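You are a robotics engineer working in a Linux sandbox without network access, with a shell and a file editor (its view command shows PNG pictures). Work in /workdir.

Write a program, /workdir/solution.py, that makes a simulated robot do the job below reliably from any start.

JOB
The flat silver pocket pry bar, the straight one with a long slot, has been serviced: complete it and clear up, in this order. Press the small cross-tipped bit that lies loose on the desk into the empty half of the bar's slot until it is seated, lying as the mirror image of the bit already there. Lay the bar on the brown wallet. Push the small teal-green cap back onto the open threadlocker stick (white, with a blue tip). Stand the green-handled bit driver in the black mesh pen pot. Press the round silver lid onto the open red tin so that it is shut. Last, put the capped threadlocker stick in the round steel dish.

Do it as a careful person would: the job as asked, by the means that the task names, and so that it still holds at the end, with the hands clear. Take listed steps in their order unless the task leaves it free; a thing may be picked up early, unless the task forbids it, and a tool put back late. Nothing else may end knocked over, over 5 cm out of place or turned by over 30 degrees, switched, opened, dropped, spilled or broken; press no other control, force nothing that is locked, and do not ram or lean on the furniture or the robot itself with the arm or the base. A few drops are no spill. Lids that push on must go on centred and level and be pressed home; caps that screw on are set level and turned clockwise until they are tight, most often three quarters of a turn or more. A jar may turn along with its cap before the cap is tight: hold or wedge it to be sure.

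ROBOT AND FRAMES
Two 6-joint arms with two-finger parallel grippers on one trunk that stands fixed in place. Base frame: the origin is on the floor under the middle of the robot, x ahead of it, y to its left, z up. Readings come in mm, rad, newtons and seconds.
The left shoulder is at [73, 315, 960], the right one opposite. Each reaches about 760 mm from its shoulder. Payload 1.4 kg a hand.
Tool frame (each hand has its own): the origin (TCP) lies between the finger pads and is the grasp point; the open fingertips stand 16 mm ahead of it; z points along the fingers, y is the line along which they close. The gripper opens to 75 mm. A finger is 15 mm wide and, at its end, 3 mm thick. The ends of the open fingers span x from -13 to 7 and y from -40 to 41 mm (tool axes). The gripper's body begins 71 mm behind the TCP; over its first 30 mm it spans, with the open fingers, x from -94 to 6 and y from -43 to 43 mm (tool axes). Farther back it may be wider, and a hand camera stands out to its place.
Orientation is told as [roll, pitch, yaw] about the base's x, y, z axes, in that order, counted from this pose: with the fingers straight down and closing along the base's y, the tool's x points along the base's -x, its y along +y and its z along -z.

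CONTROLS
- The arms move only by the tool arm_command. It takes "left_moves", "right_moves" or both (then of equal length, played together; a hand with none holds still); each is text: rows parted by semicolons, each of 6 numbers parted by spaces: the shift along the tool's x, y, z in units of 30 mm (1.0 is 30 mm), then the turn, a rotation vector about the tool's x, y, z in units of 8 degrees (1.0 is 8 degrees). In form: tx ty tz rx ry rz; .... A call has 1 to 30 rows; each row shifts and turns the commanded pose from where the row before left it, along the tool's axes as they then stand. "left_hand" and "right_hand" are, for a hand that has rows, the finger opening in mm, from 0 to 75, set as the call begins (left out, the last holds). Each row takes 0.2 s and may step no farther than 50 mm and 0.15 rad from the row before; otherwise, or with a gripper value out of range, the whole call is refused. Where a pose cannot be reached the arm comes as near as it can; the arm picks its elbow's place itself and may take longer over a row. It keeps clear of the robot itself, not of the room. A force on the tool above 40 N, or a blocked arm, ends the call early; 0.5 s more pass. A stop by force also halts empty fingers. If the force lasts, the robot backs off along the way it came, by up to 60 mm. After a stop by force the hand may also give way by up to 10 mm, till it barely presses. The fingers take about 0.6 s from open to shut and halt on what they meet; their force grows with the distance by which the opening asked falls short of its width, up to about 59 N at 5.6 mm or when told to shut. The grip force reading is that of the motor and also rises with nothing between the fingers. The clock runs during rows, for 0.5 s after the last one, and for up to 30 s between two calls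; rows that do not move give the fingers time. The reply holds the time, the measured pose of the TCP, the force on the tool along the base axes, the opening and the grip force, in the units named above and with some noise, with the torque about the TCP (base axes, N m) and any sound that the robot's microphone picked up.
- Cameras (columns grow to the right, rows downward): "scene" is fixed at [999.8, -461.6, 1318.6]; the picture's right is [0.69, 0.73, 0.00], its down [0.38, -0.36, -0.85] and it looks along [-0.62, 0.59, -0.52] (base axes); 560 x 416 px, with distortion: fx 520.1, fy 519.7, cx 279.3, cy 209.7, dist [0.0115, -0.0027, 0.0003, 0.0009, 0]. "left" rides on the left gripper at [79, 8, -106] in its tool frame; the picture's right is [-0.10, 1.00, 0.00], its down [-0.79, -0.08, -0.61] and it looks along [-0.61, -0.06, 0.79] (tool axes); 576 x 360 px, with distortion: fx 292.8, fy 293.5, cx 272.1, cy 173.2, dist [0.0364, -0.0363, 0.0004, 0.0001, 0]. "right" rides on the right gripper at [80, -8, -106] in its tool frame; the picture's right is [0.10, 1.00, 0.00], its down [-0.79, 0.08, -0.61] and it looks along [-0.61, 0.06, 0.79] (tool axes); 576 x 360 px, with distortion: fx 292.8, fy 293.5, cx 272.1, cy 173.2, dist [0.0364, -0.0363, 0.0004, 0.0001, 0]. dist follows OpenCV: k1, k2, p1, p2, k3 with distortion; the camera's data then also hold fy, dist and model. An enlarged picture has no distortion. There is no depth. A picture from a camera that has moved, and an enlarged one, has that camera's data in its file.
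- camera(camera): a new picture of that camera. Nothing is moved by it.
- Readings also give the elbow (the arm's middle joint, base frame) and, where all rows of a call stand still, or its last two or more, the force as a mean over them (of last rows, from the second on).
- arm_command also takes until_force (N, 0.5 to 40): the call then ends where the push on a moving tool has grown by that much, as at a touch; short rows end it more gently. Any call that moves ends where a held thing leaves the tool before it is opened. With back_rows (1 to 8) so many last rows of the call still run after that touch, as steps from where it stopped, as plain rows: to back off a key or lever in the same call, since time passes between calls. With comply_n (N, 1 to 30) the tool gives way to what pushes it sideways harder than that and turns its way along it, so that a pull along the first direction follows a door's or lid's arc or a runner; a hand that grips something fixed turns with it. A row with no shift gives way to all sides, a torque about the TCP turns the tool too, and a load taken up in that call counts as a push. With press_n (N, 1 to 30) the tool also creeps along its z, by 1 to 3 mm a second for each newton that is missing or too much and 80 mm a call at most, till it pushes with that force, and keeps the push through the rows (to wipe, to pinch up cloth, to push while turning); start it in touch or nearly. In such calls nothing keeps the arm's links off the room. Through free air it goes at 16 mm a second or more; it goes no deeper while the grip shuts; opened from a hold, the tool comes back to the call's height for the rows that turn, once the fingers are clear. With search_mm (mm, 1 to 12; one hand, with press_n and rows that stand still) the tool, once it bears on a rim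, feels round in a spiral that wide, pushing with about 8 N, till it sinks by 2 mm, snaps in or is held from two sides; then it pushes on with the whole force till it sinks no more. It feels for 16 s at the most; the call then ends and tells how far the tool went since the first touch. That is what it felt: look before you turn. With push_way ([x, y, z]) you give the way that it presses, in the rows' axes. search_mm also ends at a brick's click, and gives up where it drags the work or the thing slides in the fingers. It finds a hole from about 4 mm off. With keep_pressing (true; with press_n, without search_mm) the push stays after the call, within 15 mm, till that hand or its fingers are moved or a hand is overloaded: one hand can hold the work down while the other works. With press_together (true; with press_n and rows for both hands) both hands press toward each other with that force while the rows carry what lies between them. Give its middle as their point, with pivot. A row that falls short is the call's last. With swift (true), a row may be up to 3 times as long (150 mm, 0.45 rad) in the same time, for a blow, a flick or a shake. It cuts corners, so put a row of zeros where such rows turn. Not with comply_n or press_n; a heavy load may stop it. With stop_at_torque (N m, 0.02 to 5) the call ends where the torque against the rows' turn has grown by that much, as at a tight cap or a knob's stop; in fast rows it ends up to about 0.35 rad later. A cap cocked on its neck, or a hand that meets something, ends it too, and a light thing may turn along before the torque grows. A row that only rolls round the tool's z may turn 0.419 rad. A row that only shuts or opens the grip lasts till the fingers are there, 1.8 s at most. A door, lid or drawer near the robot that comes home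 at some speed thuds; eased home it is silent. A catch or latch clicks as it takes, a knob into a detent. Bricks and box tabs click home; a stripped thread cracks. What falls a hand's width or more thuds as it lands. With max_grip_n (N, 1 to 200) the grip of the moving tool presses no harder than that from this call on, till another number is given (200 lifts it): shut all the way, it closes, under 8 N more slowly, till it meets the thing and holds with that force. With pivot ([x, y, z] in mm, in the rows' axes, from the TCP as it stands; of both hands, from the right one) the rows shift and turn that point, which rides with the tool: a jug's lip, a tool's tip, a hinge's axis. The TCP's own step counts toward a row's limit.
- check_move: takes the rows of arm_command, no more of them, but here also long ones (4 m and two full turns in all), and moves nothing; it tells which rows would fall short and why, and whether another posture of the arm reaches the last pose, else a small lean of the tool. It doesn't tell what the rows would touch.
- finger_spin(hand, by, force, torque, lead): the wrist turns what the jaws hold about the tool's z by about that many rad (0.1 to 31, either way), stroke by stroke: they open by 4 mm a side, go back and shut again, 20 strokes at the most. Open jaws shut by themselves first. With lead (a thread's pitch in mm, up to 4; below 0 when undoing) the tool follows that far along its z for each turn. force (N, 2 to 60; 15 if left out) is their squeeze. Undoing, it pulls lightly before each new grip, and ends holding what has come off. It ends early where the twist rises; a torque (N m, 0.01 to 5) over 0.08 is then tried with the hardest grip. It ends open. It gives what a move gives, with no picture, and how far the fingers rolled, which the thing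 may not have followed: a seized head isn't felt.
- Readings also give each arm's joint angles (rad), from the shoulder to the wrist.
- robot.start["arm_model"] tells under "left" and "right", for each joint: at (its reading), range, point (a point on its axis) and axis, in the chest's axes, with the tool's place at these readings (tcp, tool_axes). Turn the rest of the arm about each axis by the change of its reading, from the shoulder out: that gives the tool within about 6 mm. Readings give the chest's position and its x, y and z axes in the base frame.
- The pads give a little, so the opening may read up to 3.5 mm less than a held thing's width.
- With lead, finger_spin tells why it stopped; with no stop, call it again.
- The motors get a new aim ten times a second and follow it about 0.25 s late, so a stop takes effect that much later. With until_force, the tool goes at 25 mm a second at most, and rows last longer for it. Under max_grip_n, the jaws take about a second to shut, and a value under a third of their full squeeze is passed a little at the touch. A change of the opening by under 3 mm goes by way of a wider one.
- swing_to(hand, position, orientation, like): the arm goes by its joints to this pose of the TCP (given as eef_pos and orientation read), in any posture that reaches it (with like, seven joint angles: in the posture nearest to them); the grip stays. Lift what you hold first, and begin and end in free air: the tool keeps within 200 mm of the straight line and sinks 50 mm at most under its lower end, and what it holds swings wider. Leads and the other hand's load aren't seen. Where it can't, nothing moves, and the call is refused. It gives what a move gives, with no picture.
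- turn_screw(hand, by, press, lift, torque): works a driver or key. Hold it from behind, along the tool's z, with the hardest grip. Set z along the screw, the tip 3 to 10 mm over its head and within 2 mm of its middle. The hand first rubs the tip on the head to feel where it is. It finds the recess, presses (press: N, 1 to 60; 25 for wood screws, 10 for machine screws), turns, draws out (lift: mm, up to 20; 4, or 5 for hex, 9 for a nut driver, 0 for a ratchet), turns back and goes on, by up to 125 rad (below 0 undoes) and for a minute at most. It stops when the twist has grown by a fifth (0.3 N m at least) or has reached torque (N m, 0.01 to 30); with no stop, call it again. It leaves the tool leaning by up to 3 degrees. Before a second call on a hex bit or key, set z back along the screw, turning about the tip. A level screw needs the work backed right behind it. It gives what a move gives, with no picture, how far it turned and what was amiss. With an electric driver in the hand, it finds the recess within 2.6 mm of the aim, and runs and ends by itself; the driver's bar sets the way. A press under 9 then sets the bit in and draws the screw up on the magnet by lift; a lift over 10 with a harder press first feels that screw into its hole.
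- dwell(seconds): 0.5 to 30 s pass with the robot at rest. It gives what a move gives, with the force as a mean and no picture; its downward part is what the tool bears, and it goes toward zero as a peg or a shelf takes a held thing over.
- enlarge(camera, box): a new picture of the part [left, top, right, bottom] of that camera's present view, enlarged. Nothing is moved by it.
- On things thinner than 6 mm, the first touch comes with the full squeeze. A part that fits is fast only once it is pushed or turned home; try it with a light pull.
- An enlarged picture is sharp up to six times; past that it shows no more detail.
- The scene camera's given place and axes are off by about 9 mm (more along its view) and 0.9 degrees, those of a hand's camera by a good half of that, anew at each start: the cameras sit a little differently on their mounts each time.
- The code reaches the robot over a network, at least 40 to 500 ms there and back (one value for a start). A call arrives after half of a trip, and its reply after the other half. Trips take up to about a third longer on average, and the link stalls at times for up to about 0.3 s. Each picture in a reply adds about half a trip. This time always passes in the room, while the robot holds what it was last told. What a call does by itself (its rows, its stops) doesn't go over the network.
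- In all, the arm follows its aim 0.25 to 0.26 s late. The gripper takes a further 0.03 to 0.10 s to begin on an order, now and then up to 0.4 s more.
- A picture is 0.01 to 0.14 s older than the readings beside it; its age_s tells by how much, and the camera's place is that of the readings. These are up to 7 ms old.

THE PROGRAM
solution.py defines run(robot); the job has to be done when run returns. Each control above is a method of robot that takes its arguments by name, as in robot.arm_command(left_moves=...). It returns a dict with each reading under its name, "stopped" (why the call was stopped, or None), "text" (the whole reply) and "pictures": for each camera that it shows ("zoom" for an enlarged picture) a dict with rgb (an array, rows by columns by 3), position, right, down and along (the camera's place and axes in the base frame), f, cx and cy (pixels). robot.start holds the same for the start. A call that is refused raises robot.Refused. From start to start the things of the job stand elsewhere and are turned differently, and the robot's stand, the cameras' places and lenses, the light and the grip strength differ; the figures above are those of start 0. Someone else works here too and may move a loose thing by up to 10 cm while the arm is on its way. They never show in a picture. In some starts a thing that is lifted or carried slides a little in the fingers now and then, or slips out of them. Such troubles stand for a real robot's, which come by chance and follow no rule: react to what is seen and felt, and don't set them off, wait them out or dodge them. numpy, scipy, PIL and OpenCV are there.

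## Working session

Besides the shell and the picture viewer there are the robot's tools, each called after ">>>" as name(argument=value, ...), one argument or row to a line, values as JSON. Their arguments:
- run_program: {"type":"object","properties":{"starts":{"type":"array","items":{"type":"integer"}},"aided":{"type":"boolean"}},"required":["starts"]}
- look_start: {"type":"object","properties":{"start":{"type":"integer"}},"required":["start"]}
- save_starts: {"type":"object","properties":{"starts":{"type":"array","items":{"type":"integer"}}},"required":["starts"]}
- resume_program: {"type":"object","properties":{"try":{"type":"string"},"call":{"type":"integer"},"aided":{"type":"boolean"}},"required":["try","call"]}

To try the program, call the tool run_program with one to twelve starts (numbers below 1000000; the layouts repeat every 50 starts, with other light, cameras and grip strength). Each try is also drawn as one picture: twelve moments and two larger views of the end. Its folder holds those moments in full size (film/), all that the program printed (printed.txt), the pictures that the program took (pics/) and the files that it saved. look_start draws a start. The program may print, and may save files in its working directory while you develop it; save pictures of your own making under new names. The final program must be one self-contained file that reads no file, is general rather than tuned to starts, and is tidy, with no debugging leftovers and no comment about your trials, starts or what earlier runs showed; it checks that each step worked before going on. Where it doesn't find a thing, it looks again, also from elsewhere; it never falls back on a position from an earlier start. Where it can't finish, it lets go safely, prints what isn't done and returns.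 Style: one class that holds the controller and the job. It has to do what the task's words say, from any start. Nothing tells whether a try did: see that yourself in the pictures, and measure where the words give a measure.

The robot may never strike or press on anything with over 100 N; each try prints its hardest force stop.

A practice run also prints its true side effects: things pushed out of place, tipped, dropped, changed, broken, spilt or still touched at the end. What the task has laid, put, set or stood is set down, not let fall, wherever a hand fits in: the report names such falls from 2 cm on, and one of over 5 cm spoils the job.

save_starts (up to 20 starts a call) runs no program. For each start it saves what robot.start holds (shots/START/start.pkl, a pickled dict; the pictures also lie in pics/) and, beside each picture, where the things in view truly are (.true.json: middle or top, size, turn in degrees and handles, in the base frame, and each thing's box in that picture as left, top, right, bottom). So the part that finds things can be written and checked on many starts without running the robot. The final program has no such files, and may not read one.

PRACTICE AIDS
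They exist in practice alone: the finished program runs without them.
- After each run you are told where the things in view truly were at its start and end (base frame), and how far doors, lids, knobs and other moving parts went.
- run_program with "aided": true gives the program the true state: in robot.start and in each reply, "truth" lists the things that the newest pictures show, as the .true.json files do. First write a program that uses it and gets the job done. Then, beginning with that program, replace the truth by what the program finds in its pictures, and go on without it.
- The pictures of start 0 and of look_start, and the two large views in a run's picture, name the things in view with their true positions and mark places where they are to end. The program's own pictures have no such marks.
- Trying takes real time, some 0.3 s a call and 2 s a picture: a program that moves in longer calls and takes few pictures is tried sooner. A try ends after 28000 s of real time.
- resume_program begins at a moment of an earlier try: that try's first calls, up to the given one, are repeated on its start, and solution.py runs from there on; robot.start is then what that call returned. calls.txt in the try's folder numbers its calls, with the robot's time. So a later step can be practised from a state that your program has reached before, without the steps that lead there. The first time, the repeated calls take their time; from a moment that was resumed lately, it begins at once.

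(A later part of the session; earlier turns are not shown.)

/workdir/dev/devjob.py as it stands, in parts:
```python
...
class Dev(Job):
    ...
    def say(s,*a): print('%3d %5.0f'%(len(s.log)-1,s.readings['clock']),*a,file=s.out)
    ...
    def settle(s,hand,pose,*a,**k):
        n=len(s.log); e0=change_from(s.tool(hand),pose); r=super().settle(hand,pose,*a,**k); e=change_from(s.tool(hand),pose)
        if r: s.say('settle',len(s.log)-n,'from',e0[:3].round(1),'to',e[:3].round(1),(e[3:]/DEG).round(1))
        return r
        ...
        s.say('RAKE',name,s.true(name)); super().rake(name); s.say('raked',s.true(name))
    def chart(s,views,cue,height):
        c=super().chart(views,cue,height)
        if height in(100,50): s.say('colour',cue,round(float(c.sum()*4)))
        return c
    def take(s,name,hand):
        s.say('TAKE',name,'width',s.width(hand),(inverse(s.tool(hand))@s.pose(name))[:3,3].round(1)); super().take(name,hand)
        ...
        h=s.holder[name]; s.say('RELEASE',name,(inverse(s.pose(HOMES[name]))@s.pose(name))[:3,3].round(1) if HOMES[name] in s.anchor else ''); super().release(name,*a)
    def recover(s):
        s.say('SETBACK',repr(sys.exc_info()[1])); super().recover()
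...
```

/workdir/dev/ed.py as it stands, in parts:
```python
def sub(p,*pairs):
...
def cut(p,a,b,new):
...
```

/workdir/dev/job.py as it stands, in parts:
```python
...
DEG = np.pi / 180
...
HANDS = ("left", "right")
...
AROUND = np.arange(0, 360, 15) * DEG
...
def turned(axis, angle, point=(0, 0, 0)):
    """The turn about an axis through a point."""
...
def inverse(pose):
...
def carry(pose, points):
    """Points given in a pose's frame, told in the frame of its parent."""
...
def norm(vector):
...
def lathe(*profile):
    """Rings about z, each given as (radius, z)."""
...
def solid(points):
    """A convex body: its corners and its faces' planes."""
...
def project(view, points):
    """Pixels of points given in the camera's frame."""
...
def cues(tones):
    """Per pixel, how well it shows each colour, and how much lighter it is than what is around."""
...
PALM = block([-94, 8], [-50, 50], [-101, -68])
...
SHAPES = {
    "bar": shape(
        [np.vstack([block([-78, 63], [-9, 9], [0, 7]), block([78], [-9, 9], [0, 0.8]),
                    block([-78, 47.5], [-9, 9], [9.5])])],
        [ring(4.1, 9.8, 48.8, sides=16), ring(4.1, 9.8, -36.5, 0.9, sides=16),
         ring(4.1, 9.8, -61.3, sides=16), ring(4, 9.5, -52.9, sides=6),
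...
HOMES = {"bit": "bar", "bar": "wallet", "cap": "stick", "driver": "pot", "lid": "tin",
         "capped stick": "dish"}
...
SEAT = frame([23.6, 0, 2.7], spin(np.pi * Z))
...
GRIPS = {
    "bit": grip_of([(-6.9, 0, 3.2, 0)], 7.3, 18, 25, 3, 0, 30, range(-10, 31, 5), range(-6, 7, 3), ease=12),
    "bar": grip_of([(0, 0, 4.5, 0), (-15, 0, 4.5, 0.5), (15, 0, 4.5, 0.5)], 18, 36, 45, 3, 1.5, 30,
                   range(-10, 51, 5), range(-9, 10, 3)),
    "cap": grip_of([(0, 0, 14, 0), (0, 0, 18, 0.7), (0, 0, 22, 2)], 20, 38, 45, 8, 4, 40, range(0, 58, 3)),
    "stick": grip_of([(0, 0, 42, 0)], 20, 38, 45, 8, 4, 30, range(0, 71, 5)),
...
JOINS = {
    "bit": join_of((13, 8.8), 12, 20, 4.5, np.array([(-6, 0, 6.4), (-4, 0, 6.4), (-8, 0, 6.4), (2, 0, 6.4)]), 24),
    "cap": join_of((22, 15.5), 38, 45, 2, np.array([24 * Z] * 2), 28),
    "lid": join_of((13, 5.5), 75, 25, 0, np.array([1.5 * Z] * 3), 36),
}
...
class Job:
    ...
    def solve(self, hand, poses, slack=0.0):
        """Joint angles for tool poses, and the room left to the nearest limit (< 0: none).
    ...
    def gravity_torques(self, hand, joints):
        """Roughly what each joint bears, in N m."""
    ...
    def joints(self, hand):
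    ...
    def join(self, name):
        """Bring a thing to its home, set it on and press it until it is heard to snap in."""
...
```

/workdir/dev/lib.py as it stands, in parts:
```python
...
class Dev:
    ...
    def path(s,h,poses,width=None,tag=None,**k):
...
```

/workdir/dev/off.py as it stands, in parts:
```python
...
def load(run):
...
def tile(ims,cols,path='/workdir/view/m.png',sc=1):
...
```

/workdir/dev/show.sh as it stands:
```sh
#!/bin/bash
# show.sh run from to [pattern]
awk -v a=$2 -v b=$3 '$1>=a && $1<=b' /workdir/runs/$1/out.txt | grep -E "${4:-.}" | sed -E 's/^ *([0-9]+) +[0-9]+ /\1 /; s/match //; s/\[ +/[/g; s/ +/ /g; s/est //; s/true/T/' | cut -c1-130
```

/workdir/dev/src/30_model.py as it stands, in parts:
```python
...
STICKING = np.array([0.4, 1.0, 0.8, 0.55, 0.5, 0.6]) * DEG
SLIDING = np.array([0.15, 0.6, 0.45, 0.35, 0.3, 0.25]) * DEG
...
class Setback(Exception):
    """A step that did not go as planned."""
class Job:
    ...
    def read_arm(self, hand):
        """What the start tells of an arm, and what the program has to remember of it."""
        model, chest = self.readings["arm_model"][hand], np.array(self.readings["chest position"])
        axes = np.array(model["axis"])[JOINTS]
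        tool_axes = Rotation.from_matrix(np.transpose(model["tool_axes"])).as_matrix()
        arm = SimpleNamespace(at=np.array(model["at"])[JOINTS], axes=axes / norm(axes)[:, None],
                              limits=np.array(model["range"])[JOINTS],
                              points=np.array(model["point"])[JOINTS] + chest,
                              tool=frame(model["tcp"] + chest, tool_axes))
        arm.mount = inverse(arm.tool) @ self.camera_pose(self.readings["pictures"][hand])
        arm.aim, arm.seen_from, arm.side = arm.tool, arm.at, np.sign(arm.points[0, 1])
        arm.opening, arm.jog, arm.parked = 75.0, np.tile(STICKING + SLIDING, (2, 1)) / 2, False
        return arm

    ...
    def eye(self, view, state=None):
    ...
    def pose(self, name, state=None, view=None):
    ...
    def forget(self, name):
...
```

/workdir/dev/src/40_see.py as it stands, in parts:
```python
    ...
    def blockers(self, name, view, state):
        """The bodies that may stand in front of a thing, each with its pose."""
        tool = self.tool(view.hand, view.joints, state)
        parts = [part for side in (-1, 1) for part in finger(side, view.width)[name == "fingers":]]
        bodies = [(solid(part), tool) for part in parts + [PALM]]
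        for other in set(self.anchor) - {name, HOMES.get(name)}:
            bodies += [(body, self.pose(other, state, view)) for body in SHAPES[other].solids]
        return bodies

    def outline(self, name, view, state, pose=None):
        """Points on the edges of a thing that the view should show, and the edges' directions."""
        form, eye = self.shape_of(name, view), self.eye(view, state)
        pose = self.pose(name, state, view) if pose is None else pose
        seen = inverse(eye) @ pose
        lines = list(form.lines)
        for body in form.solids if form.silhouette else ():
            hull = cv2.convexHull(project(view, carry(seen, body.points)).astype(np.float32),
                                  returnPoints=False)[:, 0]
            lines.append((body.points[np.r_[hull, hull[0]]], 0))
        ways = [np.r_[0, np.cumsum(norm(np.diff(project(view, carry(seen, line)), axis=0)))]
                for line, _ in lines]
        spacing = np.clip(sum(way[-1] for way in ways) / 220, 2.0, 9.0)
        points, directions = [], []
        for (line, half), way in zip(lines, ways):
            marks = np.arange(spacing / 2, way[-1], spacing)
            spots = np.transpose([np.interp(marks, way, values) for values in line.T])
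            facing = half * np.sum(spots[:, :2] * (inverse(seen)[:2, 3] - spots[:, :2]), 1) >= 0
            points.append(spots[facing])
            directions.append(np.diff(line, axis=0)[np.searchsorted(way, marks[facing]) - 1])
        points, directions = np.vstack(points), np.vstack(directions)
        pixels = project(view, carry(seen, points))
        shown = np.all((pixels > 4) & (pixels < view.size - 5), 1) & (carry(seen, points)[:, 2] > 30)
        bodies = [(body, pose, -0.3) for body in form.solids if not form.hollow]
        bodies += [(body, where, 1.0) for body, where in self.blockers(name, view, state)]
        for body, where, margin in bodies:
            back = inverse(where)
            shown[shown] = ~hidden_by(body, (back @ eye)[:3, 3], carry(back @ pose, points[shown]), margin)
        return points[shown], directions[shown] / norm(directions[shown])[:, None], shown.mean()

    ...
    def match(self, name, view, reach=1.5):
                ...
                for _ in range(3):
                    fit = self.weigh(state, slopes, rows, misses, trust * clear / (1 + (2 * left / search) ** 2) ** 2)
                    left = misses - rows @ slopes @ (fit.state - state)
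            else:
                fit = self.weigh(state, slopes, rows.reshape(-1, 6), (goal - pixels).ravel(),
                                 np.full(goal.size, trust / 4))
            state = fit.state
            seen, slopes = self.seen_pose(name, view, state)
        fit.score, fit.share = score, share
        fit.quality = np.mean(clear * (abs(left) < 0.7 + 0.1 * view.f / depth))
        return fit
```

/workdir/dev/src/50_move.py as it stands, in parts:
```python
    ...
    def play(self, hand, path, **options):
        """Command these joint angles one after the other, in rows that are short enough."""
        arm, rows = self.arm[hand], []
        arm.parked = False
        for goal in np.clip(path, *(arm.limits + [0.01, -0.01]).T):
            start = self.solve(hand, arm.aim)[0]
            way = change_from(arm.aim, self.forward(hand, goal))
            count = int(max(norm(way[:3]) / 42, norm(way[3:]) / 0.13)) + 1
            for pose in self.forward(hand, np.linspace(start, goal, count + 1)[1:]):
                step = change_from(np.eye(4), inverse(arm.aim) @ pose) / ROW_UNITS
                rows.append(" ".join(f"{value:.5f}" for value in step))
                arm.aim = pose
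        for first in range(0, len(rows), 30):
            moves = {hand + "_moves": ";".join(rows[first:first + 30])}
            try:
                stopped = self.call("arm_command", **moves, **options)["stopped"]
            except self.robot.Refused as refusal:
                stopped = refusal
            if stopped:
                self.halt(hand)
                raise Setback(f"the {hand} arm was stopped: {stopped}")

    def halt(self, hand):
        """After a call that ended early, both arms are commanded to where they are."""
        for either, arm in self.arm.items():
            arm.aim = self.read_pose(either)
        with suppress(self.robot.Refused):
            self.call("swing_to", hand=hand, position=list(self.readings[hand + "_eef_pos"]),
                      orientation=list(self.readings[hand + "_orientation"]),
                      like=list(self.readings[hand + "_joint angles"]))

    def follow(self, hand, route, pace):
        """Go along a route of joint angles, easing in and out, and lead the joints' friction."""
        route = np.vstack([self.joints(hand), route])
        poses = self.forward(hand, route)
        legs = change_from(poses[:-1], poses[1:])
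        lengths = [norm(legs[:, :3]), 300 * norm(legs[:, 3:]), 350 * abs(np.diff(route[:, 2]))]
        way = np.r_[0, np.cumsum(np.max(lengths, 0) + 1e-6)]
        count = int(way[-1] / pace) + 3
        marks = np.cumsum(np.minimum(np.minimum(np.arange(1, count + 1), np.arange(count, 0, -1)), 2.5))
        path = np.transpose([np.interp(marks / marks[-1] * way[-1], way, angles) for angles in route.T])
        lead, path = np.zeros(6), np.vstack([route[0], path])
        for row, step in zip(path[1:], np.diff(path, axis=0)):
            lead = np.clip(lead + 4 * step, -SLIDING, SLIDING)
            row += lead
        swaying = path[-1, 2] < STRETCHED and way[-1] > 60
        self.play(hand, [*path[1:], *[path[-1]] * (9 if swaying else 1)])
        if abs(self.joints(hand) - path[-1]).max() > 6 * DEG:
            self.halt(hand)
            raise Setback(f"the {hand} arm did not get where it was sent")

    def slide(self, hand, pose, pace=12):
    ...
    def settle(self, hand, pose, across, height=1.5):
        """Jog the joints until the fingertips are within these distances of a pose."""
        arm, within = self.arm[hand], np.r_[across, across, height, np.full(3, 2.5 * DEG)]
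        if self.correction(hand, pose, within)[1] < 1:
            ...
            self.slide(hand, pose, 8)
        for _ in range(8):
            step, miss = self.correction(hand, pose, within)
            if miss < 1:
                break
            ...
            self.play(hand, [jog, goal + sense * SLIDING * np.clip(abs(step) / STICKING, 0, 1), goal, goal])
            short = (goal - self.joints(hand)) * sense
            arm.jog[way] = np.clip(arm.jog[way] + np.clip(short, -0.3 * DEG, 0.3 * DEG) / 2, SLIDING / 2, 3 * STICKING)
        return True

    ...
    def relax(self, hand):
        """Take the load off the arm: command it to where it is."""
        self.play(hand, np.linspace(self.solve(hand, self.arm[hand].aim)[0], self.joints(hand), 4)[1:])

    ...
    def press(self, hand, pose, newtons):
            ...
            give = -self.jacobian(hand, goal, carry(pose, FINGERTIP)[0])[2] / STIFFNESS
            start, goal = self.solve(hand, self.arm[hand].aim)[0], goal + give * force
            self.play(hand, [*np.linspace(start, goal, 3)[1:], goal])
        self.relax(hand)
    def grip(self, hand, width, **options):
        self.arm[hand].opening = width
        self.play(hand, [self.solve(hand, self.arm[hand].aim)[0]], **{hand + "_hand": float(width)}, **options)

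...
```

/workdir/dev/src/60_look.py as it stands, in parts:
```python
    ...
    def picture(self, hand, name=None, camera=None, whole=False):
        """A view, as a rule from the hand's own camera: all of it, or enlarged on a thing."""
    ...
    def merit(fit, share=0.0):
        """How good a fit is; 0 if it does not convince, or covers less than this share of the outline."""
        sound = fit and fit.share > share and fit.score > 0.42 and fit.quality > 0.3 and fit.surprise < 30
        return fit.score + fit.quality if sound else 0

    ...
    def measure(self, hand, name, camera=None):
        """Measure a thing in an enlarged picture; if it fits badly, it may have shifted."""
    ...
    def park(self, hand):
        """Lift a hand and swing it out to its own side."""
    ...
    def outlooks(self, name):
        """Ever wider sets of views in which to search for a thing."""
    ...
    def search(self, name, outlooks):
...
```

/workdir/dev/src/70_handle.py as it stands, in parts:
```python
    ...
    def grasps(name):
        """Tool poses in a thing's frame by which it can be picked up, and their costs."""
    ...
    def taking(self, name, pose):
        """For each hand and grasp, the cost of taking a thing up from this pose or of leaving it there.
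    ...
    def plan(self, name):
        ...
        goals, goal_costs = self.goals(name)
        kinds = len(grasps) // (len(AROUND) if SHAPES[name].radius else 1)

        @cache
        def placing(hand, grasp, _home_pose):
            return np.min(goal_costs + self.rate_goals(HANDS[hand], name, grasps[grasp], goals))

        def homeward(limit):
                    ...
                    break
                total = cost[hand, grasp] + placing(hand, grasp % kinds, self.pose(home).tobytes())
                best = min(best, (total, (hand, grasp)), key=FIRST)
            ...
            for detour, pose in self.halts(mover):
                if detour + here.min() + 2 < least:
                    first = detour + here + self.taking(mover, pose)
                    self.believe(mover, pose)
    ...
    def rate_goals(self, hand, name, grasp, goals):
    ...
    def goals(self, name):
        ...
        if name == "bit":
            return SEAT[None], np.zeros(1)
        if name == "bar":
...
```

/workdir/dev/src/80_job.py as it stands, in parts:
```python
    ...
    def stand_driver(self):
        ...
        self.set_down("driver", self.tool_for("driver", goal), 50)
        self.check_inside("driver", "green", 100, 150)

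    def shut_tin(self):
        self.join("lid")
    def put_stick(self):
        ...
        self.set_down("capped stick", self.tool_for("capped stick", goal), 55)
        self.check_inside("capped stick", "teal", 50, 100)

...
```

```bash
cd /workdir; dev/show.sh 020_start0 146 259 | grep -v "F \[" | cut -c1-110 | head -40
```

```text
146 STEP stand_driver
146 PLAN driver left tilt 20 [-49. 0. 19.] 26.9s 
149 l f595 driver sc0.47 q0.35 sh0.62 su10 [428.6 -78.9 771.5] 26 0 T [425 -75 771] 25 0
149 l f595 driver sc0.48 q0.32 sh0.62 su4 [430.3 -80.4 771.5] 25 0 T [425 -75 771] 25 0
150 settle 1 from [4.5 -5.9 -33. ] to [-0.1 -1.4 0.1] [-0.5 -0.4 -0.2]
151 l f570 driver sc0.49 q0.32 sh0.58 su7 [429.2 -78.6 771.5] 25 0 T [425 -75 771] 25 0
151 l f570 driver sc0.48 q0.33 sh0.57 su1 [430.6 -77.7 771.5] 25 0 T [425 -75 771] 25 0
160 settle 9 from [1.3 -0.1 -26.7] to [0.1 -1.1 -5.1] [1.2 -0.6 0.3]
161 l f526 driver sc0.44 q0.31 sh0.50 su12 [429.1 -77.9 771.5] 26 0 T [425 -75 771] 25 0
161 l f526 driver sc0.46 q0.32 sh0.55 su5 [427.7 -75.9 771.5] 24 0 T [425 -75 771] 25 0
169 settle 8 from [-0.6 1.3 -4.8] to [-1. 1.3 -4.8] [1.6 0.2 0.9]
170 l f523 driver sc0.47 q0.37 sh0.55 su7 [428.9 -77.7 771.5] 25 0 T [425 -75 771] 25 0
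170 l f523 driver sc0.47 q0.23 sh0.56 su5 [427.3 -77.6 771.5] 24 0 T [425 -75 771] 25 0
178 settle 8 from [-1.9 2.1 -4.4] to [-0.8 -0.1 -4.9] [0.3 0.4 0.1]
179 l f521 driver sc0.44 q0.34 sh0.49 su22 [429.3 -78.2 771.5] 25 0 T [425 -75 771] 25 0
179 l f521 driver sc0.48 q0.31 sh0.49 su1 [430. -77.1 771.5] 26 0 T [425 -75 771] 25 0
187 settle 8 from [0.7 -1.9 -5.2] to [-0.4 1. -4.5] [1. 0.7 1.1]
188 TAKE driver width 25.3 [37.7 -2.6 39.3]
190 l f511 driver sc0.53 q0.30 sh0.43 su15 [428.7 -76. 783.6] 26 4 T [424 -75 779] 27 1
190 l f511 driver sc0.55 q0.49 sh0.45 su10 [428.6 -76.7 788.7] 27 4 T [424 -75 779] 27 1
194 r f716 pot sc0.72 q0.44 sh0.76 su2 [680.7 -130.3 808.5] 1 0 T [684 -133 809] -46 0
194 r f716 pot sc0.72 q0.45 sh0.75 su3 [678. -130.7 808.5] -2 0 T [684 -133 809] -46 0
195 s f1561 pot sc0.76 q0.51 sh1.00 su3 [680.9 -130.5 808.5] 1 0 T [684 -133 809] -46 0
195 s f1561 pot sc0.75 q0.37 sh1.00 su1 [680.2 -130.2 808.5] 1 0 T [684 -133 809] -46 0
200 l f482 driver sc0.77 q0.55 sh0.45 su1 [681. -130.2 931.6] -45 101 T [683 -126 936] -35 99
200 l f482 driver sc0.77 q0.60 sh0.45 su1 [681.2 -130.1 931.6] -43 101 T [683 -126 936] -35 99
201 s f1857 pot sc0.76 q0.46 sh0.97 su1 [680.9 -130.5 808.5] 1 0 T [684 -133 809] -46 0
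201 s f1857 pot sc0.76 q0.47 sh0.97 su0 [681.3 -131.2 808.5] 1 0 T [684 -133 809] -46 0
202 s f1735 driver sc0.51 q0.44 sh0.74 su3 [681.7 -128.5 932.3] -42 101 T [683 -126 936] -35 99
202 s f1735 driver sc0.52 q0.46 sh0.74 su3 [682. -128.9 934. ] -39 98 T [683 -126 936] -35 99
211 settle 9 from [-2.3 -2.5 -104.9] to [-0.5 -0. 4. ] [-1.5 -2.1 0.4]
213 descend True
213 RELEASE driver [11.6 -8.3 65.2]
220 r f776 pot sc0.77 q0.41 sh0.77 su4 [679.9 -132. 808.5] 0 0 T [684 -133 809] -46 0
220 r f776 pot sc0.78 q0.53 sh0.76 su3 [680.2 -131.1 808.5] 2 0 T [684 -133 809] -46 0
221 colour green 326
229 l f1113 driver sc0.23 q0.30 sh0.90 su11 [682.7 468.5 771.5] -52 0 T [674 -130 823] -15 108
229 l f1113 driver sc0.29 q0.28 sh0.91 su10 [697.6 456.6 771.5] 124 0 T [674 -130 823] -15 108
232 r f1253 driver sc0.30 q0.27 sh0.89 su8 [808.3 -381.7 771.5] 53 0 T [674 -130 823] -15 108
232 r f1253 driver sc0.32 q0.21 sh0.87 su24 [779.1 -389.2 771.5] -136 0 T [674 -130 823] -15 108
```

```bash
cd /workdir; cat > dev/pic.py <<'E'
import sys,pickle,cv2,numpy as np
ims=[]; cols=int(sys.argv[1]); sc=float(sys.argv[2]); cache={}
for a in sys.argv[3:]:
    if not a.isdigit(): L=pickle.load(open(f'/workdir/runs/{a}/log.pkl','rb')); continue
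    im=list(L[int(a)][2]['pictures'].values())[0]['rgb']; im=cv2.resize((255*(im[:,:,::-1]/255)**.7).astype(np.uint8),(int(576*sc),int(360*sc)),interpolation=cv2.INTER_AREA if sc<1 else cv2.INTER_CUBIC)
    cv2.putText(im,a,(3,14),0,.45,(0,255,255)); ims.append(im)
ims+=[ims[0]*0]*(-len(ims)%cols)
cv2.imwrite('/workdir/view/m.png',np.vstack([np.hstack(ims[k:k+cols]) for k in range(0,len(ims),cols)]))
E
python dev/pic.py 3 .8 020_start0 220 221 202
cat > dev/bias.py <<'E'
import sys,pickle,numpy as np
sys.path.insert(0,'/workdir/dev')
import job as J
np.set_printoptions(precision=2,suppress=True,linewidth=200)
for run in sys.argv[1:]:
    L=pickle.load(open(f'/workdir/runs/{run}/log.pkl','rb'))
    class R: start=L[0][2]
    j=J.Job(R); D={'left':[],'right':[]}
    for i in range(1,len(L)):
        c,k,r,aim=L[i]
        if c!='arm_command': continue
        h='left' if 'left_moves' in k else 'right'
        q0=j.joints(h); j.readings.update(r); q=j.joints(h); qa=j.solve(h,aim[h])[0]
        if k[h+'_moves'].count(';')>4 and np.linalg.norm(r[h+'_wrist_force'])<8: D[h].append((q,qa-q,q-q0,j.gravity_torques(h,q)))
    for h in D:
        if len(D[h])<15: continue
        q,e,d,g=map(np.array,zip(*D[h])); out=[]
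        for k in range(6):
            m=abs(d[:,k])>1.5*J.DEG; s=np.sign(d[m,k]); y=e[m,k]/J.DEG; res=[]
            for A in (np.c_[s,s*0+1],np.c_[s,g[m,k]],np.c_[s,s*0+1,g[m,k]],np.c_[s,s*0+1,q[m,k]]):
                x=np.linalg.lstsq(A,y,rcond=None)[0]; res.append((x,np.median(abs(y-A@x))*1.5))
            out.append('F%.2f b%.2f [%.2f %.2f %.2f %.2f]'%(*res[0][0],*[r[1] for r in res]))
        print(run,h[0],len(q),' | '.join(out[1:5]))
E
python dev/bias.py 020_start0 020_start14 020_start2 020_start6 018_start8 018_start12 018_start0
```

```text
020_start0 l 160 F0.61 b-0.86 [0.59 0.68 0.54 0.52] | F0.22 b1.32 [0.72 0.74 0.77 0.69] | F0.35 b-0.73 [0.43 0.59 0.44 0.42] | F0.23 b-0.03 [0.22 0.18 0.17 0.19]
020_start0 r 80 F0.48 b-0.15 [0.31 0.29 0.30 0.29] | F0.21 b0.22 [0.47 0.48 0.47 0.49] | F0.33 b-0.33 [0.41 0.32 0.32 0.34] | F0.25 b-0.06 [0.26 0.18 0.16 0.16]
020_start14 l 35 F0.59 b-0.31 [0.41 0.37 0.37 0.34] | F0.25 b0.25 [0.29 0.30 0.29 0.29] | F0.20 b-0.19 [0.19 0.27 0.20 0.18] | F0.29 b-0.00 [0.19 0.17 0.19 0.19]
020_start14 r 29 F0.70 b0.04 [0.29 0.28 0.25 0.26] | F0.29 b0.05 [0.20 0.21 0.26 0.19] | F0.21 b-0.29 [0.23 0.39 0.25 0.32] | F0.32 b0.04 [0.17 0.15 0.16 0.15]
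020_start2 l 60 F0.80 b-0.03 [0.25 0.28 0.26 0.31] | F0.49 b0.11 [0.56 0.60 0.53 0.63] | F0.33 b-0.11 [0.35 0.28 0.28 0.34] | F0.14 b0.07 [0.24 0.22 0.28 0.27]
020_start6 l 49 F0.64 b0.04 [0.16 0.18 0.19 0.19] | F0.24 b-0.42 [0.34 0.35 0.41 0.41] | F0.21 b0.33 [0.36 0.38 0.37 0.27] | F0.37 b0.19 [0.41 0.31 0.23 0.23]
018_start8 l 74 F0.73 b-0.32 [0.32 0.30 0.29 0.26] | F0.36 b0.36 [0.46 0.44 0.39 0.44] | F0.33 b-0.27 [0.37 0.40 0.39 0.39] | F0.36 b0.02 [0.20 0.18 0.16 0.16]
018_start8 r 24 F0.62 b-0.06 [0.39 0.39 0.30 0.36] | F0.10 b0.02 [0.77 0.80 1.03 0.81] | F0.36 b-0.10 [0.35 0.37 0.40 0.39] | F0.33 b-0.08 [0.20 0.14 0.14 0.15]
018_start12 l 59 F0.66 b0.02 [0.29 0.31 0.31 0.31] | F0.39 b-0.27 [0.46 0.47 0.49 0.46] | F0.30 b-0.09 [0.33 0.34 0.27 0.35] | F0.30 b-0.03 [0.23 0.18 0.17 0.17]
018_start12 r 38 F0.70 b0.00 [0.42 0.42 0.39 0.42] | F0.54 b-0.17 [0.46 0.48 0.62 0.45] | F0.45 b0.03 [0.32 0.31 0.33 0.35] | F0.23 b-0.10 [0.10 0.16 0.11 0.11]
018_start0 l 47 F0.59 b-0.26 [0.34 0.39 0.39 0.39] | F0.30 b0.25 [0.36 0.39 0.43 0.37] | F0.26 b-0.21 [0.26 0.29 0.28 0.29] | F0.33 b-0.02 [0.16 0.10 0.10 0.10]
```

View /workdir/view/m.png

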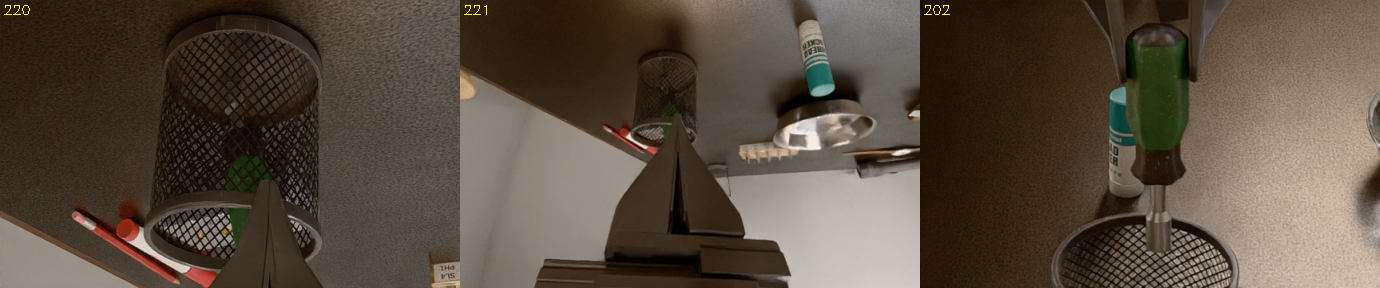

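```bash
cd /workdir; dev/show.sh 020_start2 28 110 | grep -v "F \[" | grep -v settle | cut -c1-110 | head -42; echo; dev/show.sh 020_start6 28 300 'PLAN|TAKE|SETB|RAKE' | head -12
```

```text
28 l f877 bar sc0.63 q0.52 sh0.99 su5 [626.4 245. 763.5] 87 0 T [618 250 764] -92 0
28 l f877 bar sc0.81 q0.76 sh0.99 su8 [628.2 242. 763.5] -93 0 T [618 250 764] -92 0
30 l f1651 bit sc0.64 q0.75 sh0.95 su0 [486. 201.7 763.2] 90 0 T [477 210 763] -90 0
30 l f1651 bit sc0.45 q0.36 sh0.94 su4 [485.1 201.4 763.2] -80 0 T [477 210 763] -90 0
30 found ['cap', 'stick', 'wallet', 'tin', 'lid', 'dish', 'pot', 'driver', 'bar', 'bit']
30 STEP seat_bit
30 RAKE bar [618 250 764] -92 0
33 l f633 bar sc0.81 q0.81 sh0.73 su11 [631.1 242.6 763.5] -92 0 T [618 250 764] -92 0
35 l f654 bar sc0.76 q0.78 sh0.72 su3 [631.6 242.4 763.5] -92 0 T [618 250 764] -92 0
39 l f660 bar sc0.73 q0.81 sh0.70 su2 [631.9 242.4 763.5] -92 0 T [618 250 764] -92 0
44 l f553 bar sc0.81 q0.78 sh0.79 su6 [576.7 245.2 763.5] -92 0 T [567 253 764] -93 0
44 raked [567 253 764] -93 0
44 PLAN bit left tilt 6 [-6. 1. 17.] 4.3s 
47 l f1419 bit sc0.51 q0.64 sh0.93 su5 [486.7 200.5 763.2] 90 0 T [477 210 763] -90 0
47 l f1419 bit sc0.48 q0.67 sh0.93 su1 [488.5 199. 763.2] 90 0 T [477 210 763] -90 0
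50 l f1484 bit sc0.60 q0.71 sh0.92 su0 [486.8 200.6 763.2] 90 0 T [477 210 763] -90 0
50 l f1484 bit sc0.56 q0.73 sh0.92 su0 [487.1 200.9 763.2] 90 0 T [477 210 763] -90 0
52 l f1548 bit sc0.55 q0.54 sh0.92 su2 [486.8 200.6 763.2] 90 0 T [477 210 763] -90 0
52 l f1548 bit sc0.59 q0.72 sh0.92 su0 [487.2 201.7 763.2] 91 0 T [477 210 763] -90 0
56 descend True
58 l f1368 bit sc0.58 q0.64 sh0.92 su1 [487.2 201.6 763.2] 91 0 T [477 210 763] -90 0
58 l f1368 bit sc0.55 q0.65 sh0.92 su0 [487.1 201.4 763.2] 91 0 T [477 210 763] -90 0
59 TAKE bit width 5.4 [-4.9 -0.8 17.5]
61 l f1238 bit sc0.54 q0.57 sh0.16 su2 [485.4 203.1 776.1] 92 7 T [474 211 777] -89 20
61 l f1238 bit sc0.65 q0.37 sh0.25 su1 [485.3 202. 777.4] 91 8 T [474 211 777] -89 20
63 l f1332 bit sc0.38 q0.69 sh0.15 su1 [486.8 202.9 797.9] 90 1 T [474 211 799] -91 26
63 l f1332 bit sc0.38 q0.68 sh0.17 su0 [487.1 203. 797.8] 90 1 T [474 211 799] -91 26
67 descend True
67 RELEASE bit [46.5 -85.6 -0.4]
71 l f818 bit sc0.69 q0.74 sh0.93 su0 [486.7 201.9 763.2] 90 0 T [475 210 763] -90 0
71 SETBACK Setback('the bit cannot be taken to the bar as it is held')
72 PLAN bit left tilt 6 [-6. 1. 17.] 4.6s 
75 l f1701 bit sc0.42 q0.63 sh0.93 su4 [486.2 201.5 763.2] 90 0 T [475 210 763] -90 0
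75 l f1701 bit sc0.46 q0.62 sh0.93 su0 [485.3 200.6 763.2] 90 0 T [475 210 763] -90 0
78 l f1495 bit sc0.58 q0.72 sh0.92 su0 [486.3 201.5 763.2] 90 0 T [475 210 763] -90 0
78 l f1495 bit sc0.54 q0.72 sh0.92 su0 [486.3 201.5 763.2] 90 0 T [475 210 763] -90 0
86 descend True
88 l f1366 bit sc0.61 q0.67 sh0.92 su0 [486.3 201.6 763.2] 90 0 T [475 210 763] -90 0
88 l f1366 bit sc0.57 q0.69 sh0.92 su0 [486.5 202. 763.2] 89 0 T [475 210 763] -90 0
89 TAKE bit width 6.0 [-5.1 -0.8 17.5]
91 l f1238 bit sc0.47 q0.63 sh0.22 su0 [485.7 203.1 776.9] 91 6 T [473 211 777] -90 5
91 l f1238 bit sc0.47 q0.62 sh0.20 su0 [485.5 202.8 777.5] 91 6 T [473 211 777] -90 5

29 PLAN bit left tilt 3 [-6. 1. 17.] 0.6s 
42 TAKE bit width 6.2 [-5.9 -1.4 17.5]
54 SETBACK Setback('the bit sits badly in the hand')
55 PLAN bit left tilt 3 [-6. 1. 17.] 0.6s 
68 TAKE bit width 5.4 [-5.5 -1.3 17.4]
83 SETBACK Setback('the bit is not where it was')
97 SETBACK Setback('the bit cannot be taken to the bar as it is held')
98 PLAN bit left tilt 6 [-6. 1. 17.] 12.6s 
121 TAKE bit width 5.5 [-8.6 -1.3 18.6]
140 SETBACK Setback('the bit cannot be taken to the bar as it is held')
141 PLAN bit left tilt 6 [-6. 1. 17.] 13.1s 
160 TAKE bit width 6.1 [-9.5 -0.8 18. ]
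```

```bash
cd /workdir; python dev/tile.py 3 .8 runs/020_start2/ov/{058,061,063}.jpg runs/020_start6/ov/{041,044,070}.jpg; dev/show.sh 020_start6 38 83 'sc0|TAKE|SETB|not in' | cut -c1-100
```

```text
41 l f1385 bit sc0.67 q0.78 sh0.92 su1 [439.1 260.1 763.2] 90 0 T [461 260 763] -90 0
42 TAKE bit width 6.2 [-5.9 -1.4 17.5]
44 l f1268 bit sc0.39 q0.68 sh0.35 su0 [437.2 260.2 776.6] 90 4 T [459 260 776] -91 1
44 l f1268 bit sc0.36 q0.68 sh0.35 su0 [437.2 260.3 776.6] 90 4 T [459 260 776] -91 1
46 l f1239 bit sc0.37 q0.69 sh0.35 su0 [439.4 260.9 797.1] 90 1 T [461 260 798] -90 5
46 l f1239 bit sc0.39 q0.65 sh0.35 su0 [439.3 261.1 796.9] 91 1 T [461 260 798] -90 5
54 l f847 bit sc0.62 q0.82 sh0.93 su0 [439. 259.8 763.2] 90 0 T [461 260 763] -90 0
54 SETBACK Setback('the bit sits badly in the hand')
58 l f1757 bit sc0.44 q0.74 sh0.93 su2 [438.8 259.8 763.2] 90 0 T [461 260 763] -90 0
58 l f1757 bit sc0.46 q0.74 sh0.93 su0 [438.2 259.8 763.2] 90 0 T [461 260 763] -90 0
60 l f1548 bit sc0.54 q0.80 sh0.92 su0 [438.8 259.9 763.2] 90 0 T [461 260 763] -90 0
60 l f1548 bit sc0.55 q0.80 sh0.92 su0 [439.3 259.9 763.2] 90 0 T [461 260 763] -90 0
62 l f1593 bit sc0.54 q0.78 sh0.92 su0 [438.8 259.9 763.2] 90 0 T [461 260 763] -90 0
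62 l f1593 bit sc0.55 q0.78 sh0.92 su0 [438.7 260. 763.2] 90 0 T [461 260 763] -90 0
67 l f1405 bit sc0.65 q0.76 sh0.92 su1 [438.8 259.8 763.2] 90 0 T [461 260 763] -90 0
68 TAKE bit width 5.4 [-5.5 -1.3 17.4]
70 l f1268 bit sc0.43 q0.58 sh0.22 su1 [436.8 261.6 776.2] 90 4 T [458 261 777] -90 27
70 l f1268 bit sc0.45 q0.43 sh0.20 su5 [436.8 261. 780.1] 89 11 T [458 261 777] -90 27
72 l f1385 bit sc0.45 q0.72 sh0.17 su0 [578.8 276.7 793.1] 88 0 T [587 273 794] -92 31
72 l f1385 bit sc0.42 q0.51 sh0.26 su2 [578.2 276. 793.4] 89 6 T [587 273 794] -92 31
73 l f664 bar sc0.25 q0.41 sh0.40 su24 [584.2 302.5 763.5] -92 0 T [601 300 764] -92 0
73 l f664 bar sc0.68 q0.92 sh0.39 su8 [591.4 304. 763.5] -91 0 T [601 300 764] -92 0
83 l f1482 bit sc0.41 q0.47 sh0.27 su1 [583.4 279. 773.6] 88 2 T [596 278 773] -92 29
83 l f1482 bit sc0.44 q0.37 sh0.30 su3 [582.9 276.7 770.8] 88 2 T [596 278 773] -92 29
83 SETBACK Setback('the bit is not where it was')
```

View /workdir/view/m.png

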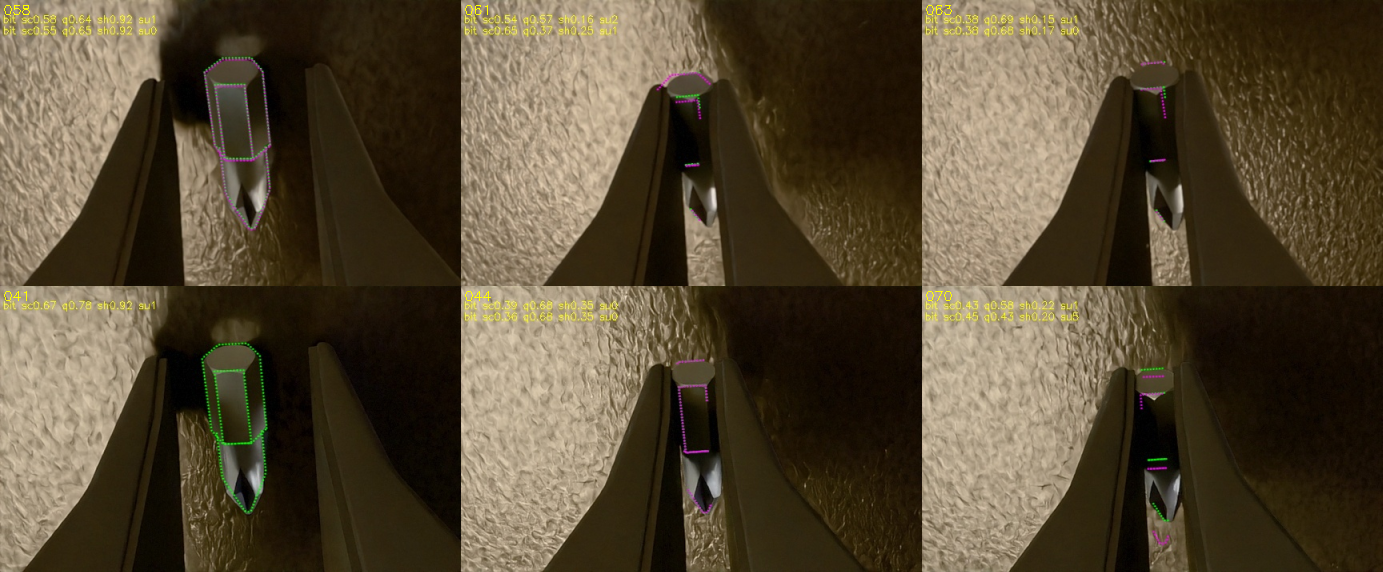

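```bash
cd /workdir/dev; python - <<'E'
from ed import *
sub('30_model.py',
 ('''        arm.opening, arm.jog, arm.parked = 75.0, np.tile(STICKING + SLIDING, (2, 1)) / 2, False
''','''        arm.opening, arm.parked = 75.0, False
        arm.jog, arm.bias = np.tile(STICKING + SLIDING, (2, 1)) / 2, np.zeros(6)
'''))
sub('40_see.py',
 ('''        """The bodies that may stand in front of a thing, each with its pose."""''','''        """The bodies that may stand in front of a thing, each with its pose and a margin."""'''),
 ('bodies = [(solid(part), tool) for part in parts + [PALM]]','bodies = [(solid(part), tool, 0.1 if name in self.holder else 1.0) for part in parts + [PALM]]'),
 ('bodies += [(body, self.pose(other, state, view)) for','bodies += [(body, self.pose(other, state, view), 1.0) for'),
 ('''        bodies += [(body, where, 1.0) for body, where in self.blockers(name, view, state)]
        for body, where, margin in bodies:''','''        for body, where, margin in bodies + self.blockers(name, view, state):'''),
 ('''        fit.score, fit.share = score, share
''','''        fit.score, fit.share, fit.held = score, share, name in self.holder
'''))
sub('60_look.py',
 ('''        sound = fit and fit.share > share and fit.score > 0.42 and fit.quality > 0.3 and fit.surprise < 30
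        return fit.score + fit.quality if sound else 0''',
  '''        if fit and fit.share > share and fit.score > 0.42 - 0.12 * fit.held and fit.quality > 0.3 and fit.surprise < 30:
            return fit.score + fit.quality
        return 0'''))
sub('50_move.py',
 ('np.clip(path, *(arm.limits','np.clip(path + arm.bias, *(arm.limits'),
 ('''    def halt(self, hand):''','''    def sent(self, hand):
        """The joint angles that were last asked for."""
        return self.solve(hand, self.arm[hand].aim)[0] - self.arm[hand].bias

    def lean_on(self, hand, change):
        """Joints are drawn aside by their load; every command leads them by a bias against it."""
        self.arm[hand].bias = np.clip(self.arm[hand].bias + change, -2 * DEG, 2 * DEG)

    def halt(self, hand):'''),
 ('''        if abs(self.joints(hand) - path[-1]).max() > 6 * DEG:
            self.halt(hand)
            raise Setback(f"the {hand} arm did not get where it was sent")
''','''        short = route[-1] - self.joints(hand)
        if abs(short).max() > 6 * DEG:
            self.halt(hand)
            raise Setback(f"the {hand} arm did not get where it was sent")
        self.lean_on(hand, 0.7 * (short - np.clip(short, -SLIDING * 0.8, SLIDING * 0.8)))
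'''),
 ('''        for _ in range(8):
            step, miss''','''        for _ in range(6):
            step, miss'''),
 ('''            short = (goal - self.joints(hand)) * sense
            arm.jog[way] = np.clip(arm.jog[way] + np.clip(short, -0.3 * DEG, 0.3 * DEG) / 2, SLIDING / 2, 3 * STICKING)
''','''            short = np.clip(goal - self.joints(hand), -0.5 * DEG, 0.5 * DEG)
            arm.jog[way] = np.clip(arm.jog[way] + 0.25 * short * sense, SLIDING / 2, 2 * STICKING)
            self.lean_on(hand, short * np.where(sense, 0.25, 1.2))
'''),
 ('np.linspace(self.solve(hand, self.arm[hand].aim)[0], self.joints(hand), 4)','np.linspace(self.sent(hand), self.joints(hand), 4)'),
 ('''            start, goal = self.solve(hand, self.arm[hand].aim)[0], goal + give * force
            self.play(hand, [*np.linspace(start, goal, 3)[1:], goal])''','''            self.play(hand, np.linspace(self.sent(hand), goal + give * force, 3)[[1, 2, 2]])'''),
 ('[self.solve(hand, self.arm[hand].aim)[0]], **','[self.sent(hand)], **'))
sub('70_handle.py',
 ('''        kinds = len(grasps) // (len(AROUND) if SHAPES[name].radius else 1)
''','''        kinds, leans = len(grasps) // (len(AROUND) if SHAPES[name].radius else 1), len(GRIPS[name].leans)
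'''),
 ('''        def placing(hand, grasp, _home_pose):
            return np.min(goal_costs + self.rate_goals(HANDS[hand], name, grasps[grasp], goals))
''','''        def placing(hand, kind, _home_pose):
            squared = grasps[kind * leans + leans // 2]
            return np.min(goal_costs + self.rate_goals(HANDS[hand], name, squared, goals)) * (1 + (name in JOINS))
'''),
 ('placing(hand, grasp % kinds, ','placing(hand, grasp % kinds // leans, '),
 ('''            return SEAT[None], np.zeros(1)''','''            roll = np.arange(-2, 3)
            return SEAT @ turned(X, roll * 4 * DEG, (0, 0, 3.2)), roll ** 2'''),
 ('''                if detour + here.min() + 2 < least:
                    first = detour + here + self.taking(mover, pose)''','''                if detour + here.min() + 2 < least:
                    first = detour + here + self.taking(mover, pose)'''))
cut('80_job.py','''        self.check_inside("driver"''','''    def shut_tin''','''        self.check_inside(hand, "driver", "green")

''')
cut('80_job.py','''        self.check_inside("capped stick"''','''    def recover''','''        self.check_inside(hand, "capped stick", "teal")

    def check_inside(self, hand, name, colour):
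        """A thing's colour has to show in its home, or else the thing must be nowhere outside."""
        home, shown = HOMES[name], 0
        self.forget(name)
        self.park(hand)
        if self.measure(hand, home, "scene"):
            view = self.picture(hand, camera="scene")
            room = carry(inverse(self.eye(view)) @ self.pose(home), lathe(*((SHAPES[home].radius, z) for z in (25, 110))))
            mask = cv2.fillConvexPoly(np.zeros_like(view.free), cv2.convexHull(np.int32(project(view, room))), 1)
            shown = np.sum(mask * view.cues[colour]) * (room[:, 2].mean() / view.f) ** 2
        if shown < 120 and self.search(name, islice(self.outlooks(name), 2)):
            raise Setback(f"the {name} is not in the {home}")

''')
sub('/workdir/dev/devjob.py',("    def chart(s,views,cue,height):\n        c=super().chart(views,cue,height)\n        if height in(100,50): s.say('colour',cue,round(float(c.sum()*4)))\n        return c\n",
"    def outlooks(s,name):\n        s.say('SEARCH',name,sys._getframe(1).f_locals.get('shown','')); return super().outlooks(name)\n"),
("(e[3:]/DEG).round(1))","'b',(s.arm[hand].bias[1:4]/DEG).round(1))"))
E
python build.py; (timeout 500 python t8.py 2 6 0 > /tmp/a.txt &  timeout 500 python t8.py 7 22 34 > /tmp/b.txt; wait); cat /tmp/a.txt /tmp/b.txt
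```

```text
Traceback (most recent call last):
  File "/workdir/dev/t8.py", line 4, in <module>
    j,V,T=prep(os.environ.get('RUN','013_start1')); j.readings.update(pickle.load(open('/workdir/runs/013_start1/log.pkl','rb'))[0][2])
          ~~~~^^^^^^^^^^^^^^^^^^^^^^^^^^^^^^^^^^^^
  File "/workdir/dev/v4.py", line 12, in prep
    v=j.as_view(k['camera'],list(r['pictures'].values())[0])
TypeError: Job.as_view() missing 1 required positional argument: 'picture'
Traceback (most recent call last):
  File "/workdir/dev/t8.py", line 4, in <module>
    j,V,T=prep(os.environ.get('RUN','013_start1')); j.readings.update(pickle.load(open('/workdir/runs/013_start1/log.pkl','rb'))[0][2])
          ~~~~^^^^^^^^^^^^^^^^^^^^^^^^^^^^^^^^^^^^
  File "/workdir/dev/v4.py", line 12, in prep
    v=j.as_view(k['camera'],list(r['pictures'].values())[0])
TypeError: Job.as_view() missing 1 required positional argument: 'picture'
```

```bash
cd /workdir/dev; sed -i "s/j.as_view(k\['camera'\],list/j.as_view(k['camera'],k['camera'],list/" v4.py; (timeout 500 python t8.py 2 6 0 > /tmp/a.txt &  timeout 500 python t8.py 7 22 34 > /tmp/b.txt; wait); cat /tmp/a.txt /tmp/b.txt
```

```text
2 bit:l 17 VIA bar[-70.  -5.]45(10s) then l 15 True bar:l 15 cap:l 21 dri:r 10 lid:l 20 cap:r 35 14.5s
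6 bit:l 8 VIA bar[-70.  -6.]0(11s) then l 0 True bar:l 0 dri:r 10 lid:l 0 cap:r 25 13.5s
0 bit:l 15 bar:l 20 dri:r 0 VIA driver[10. 28.]-45(2s) lid:l 15 cap:l 50 3.9s
7 bit:l 26 VIA bar[-70.  -6.]45(15s) then l 15 True bar:l 20 cap:r 0 dri:r 10 lid:l 0 cap:r 40 19.2s
22 bit:l 5 bar:l 30 cap:r 30 dri:r 0 lid:l 0 cap:r 35 4.2s
34 bit:l 25 bar:l 30 cap:r 54 dri:r 10 lid:l 20 cap:l 55 16.9s
```

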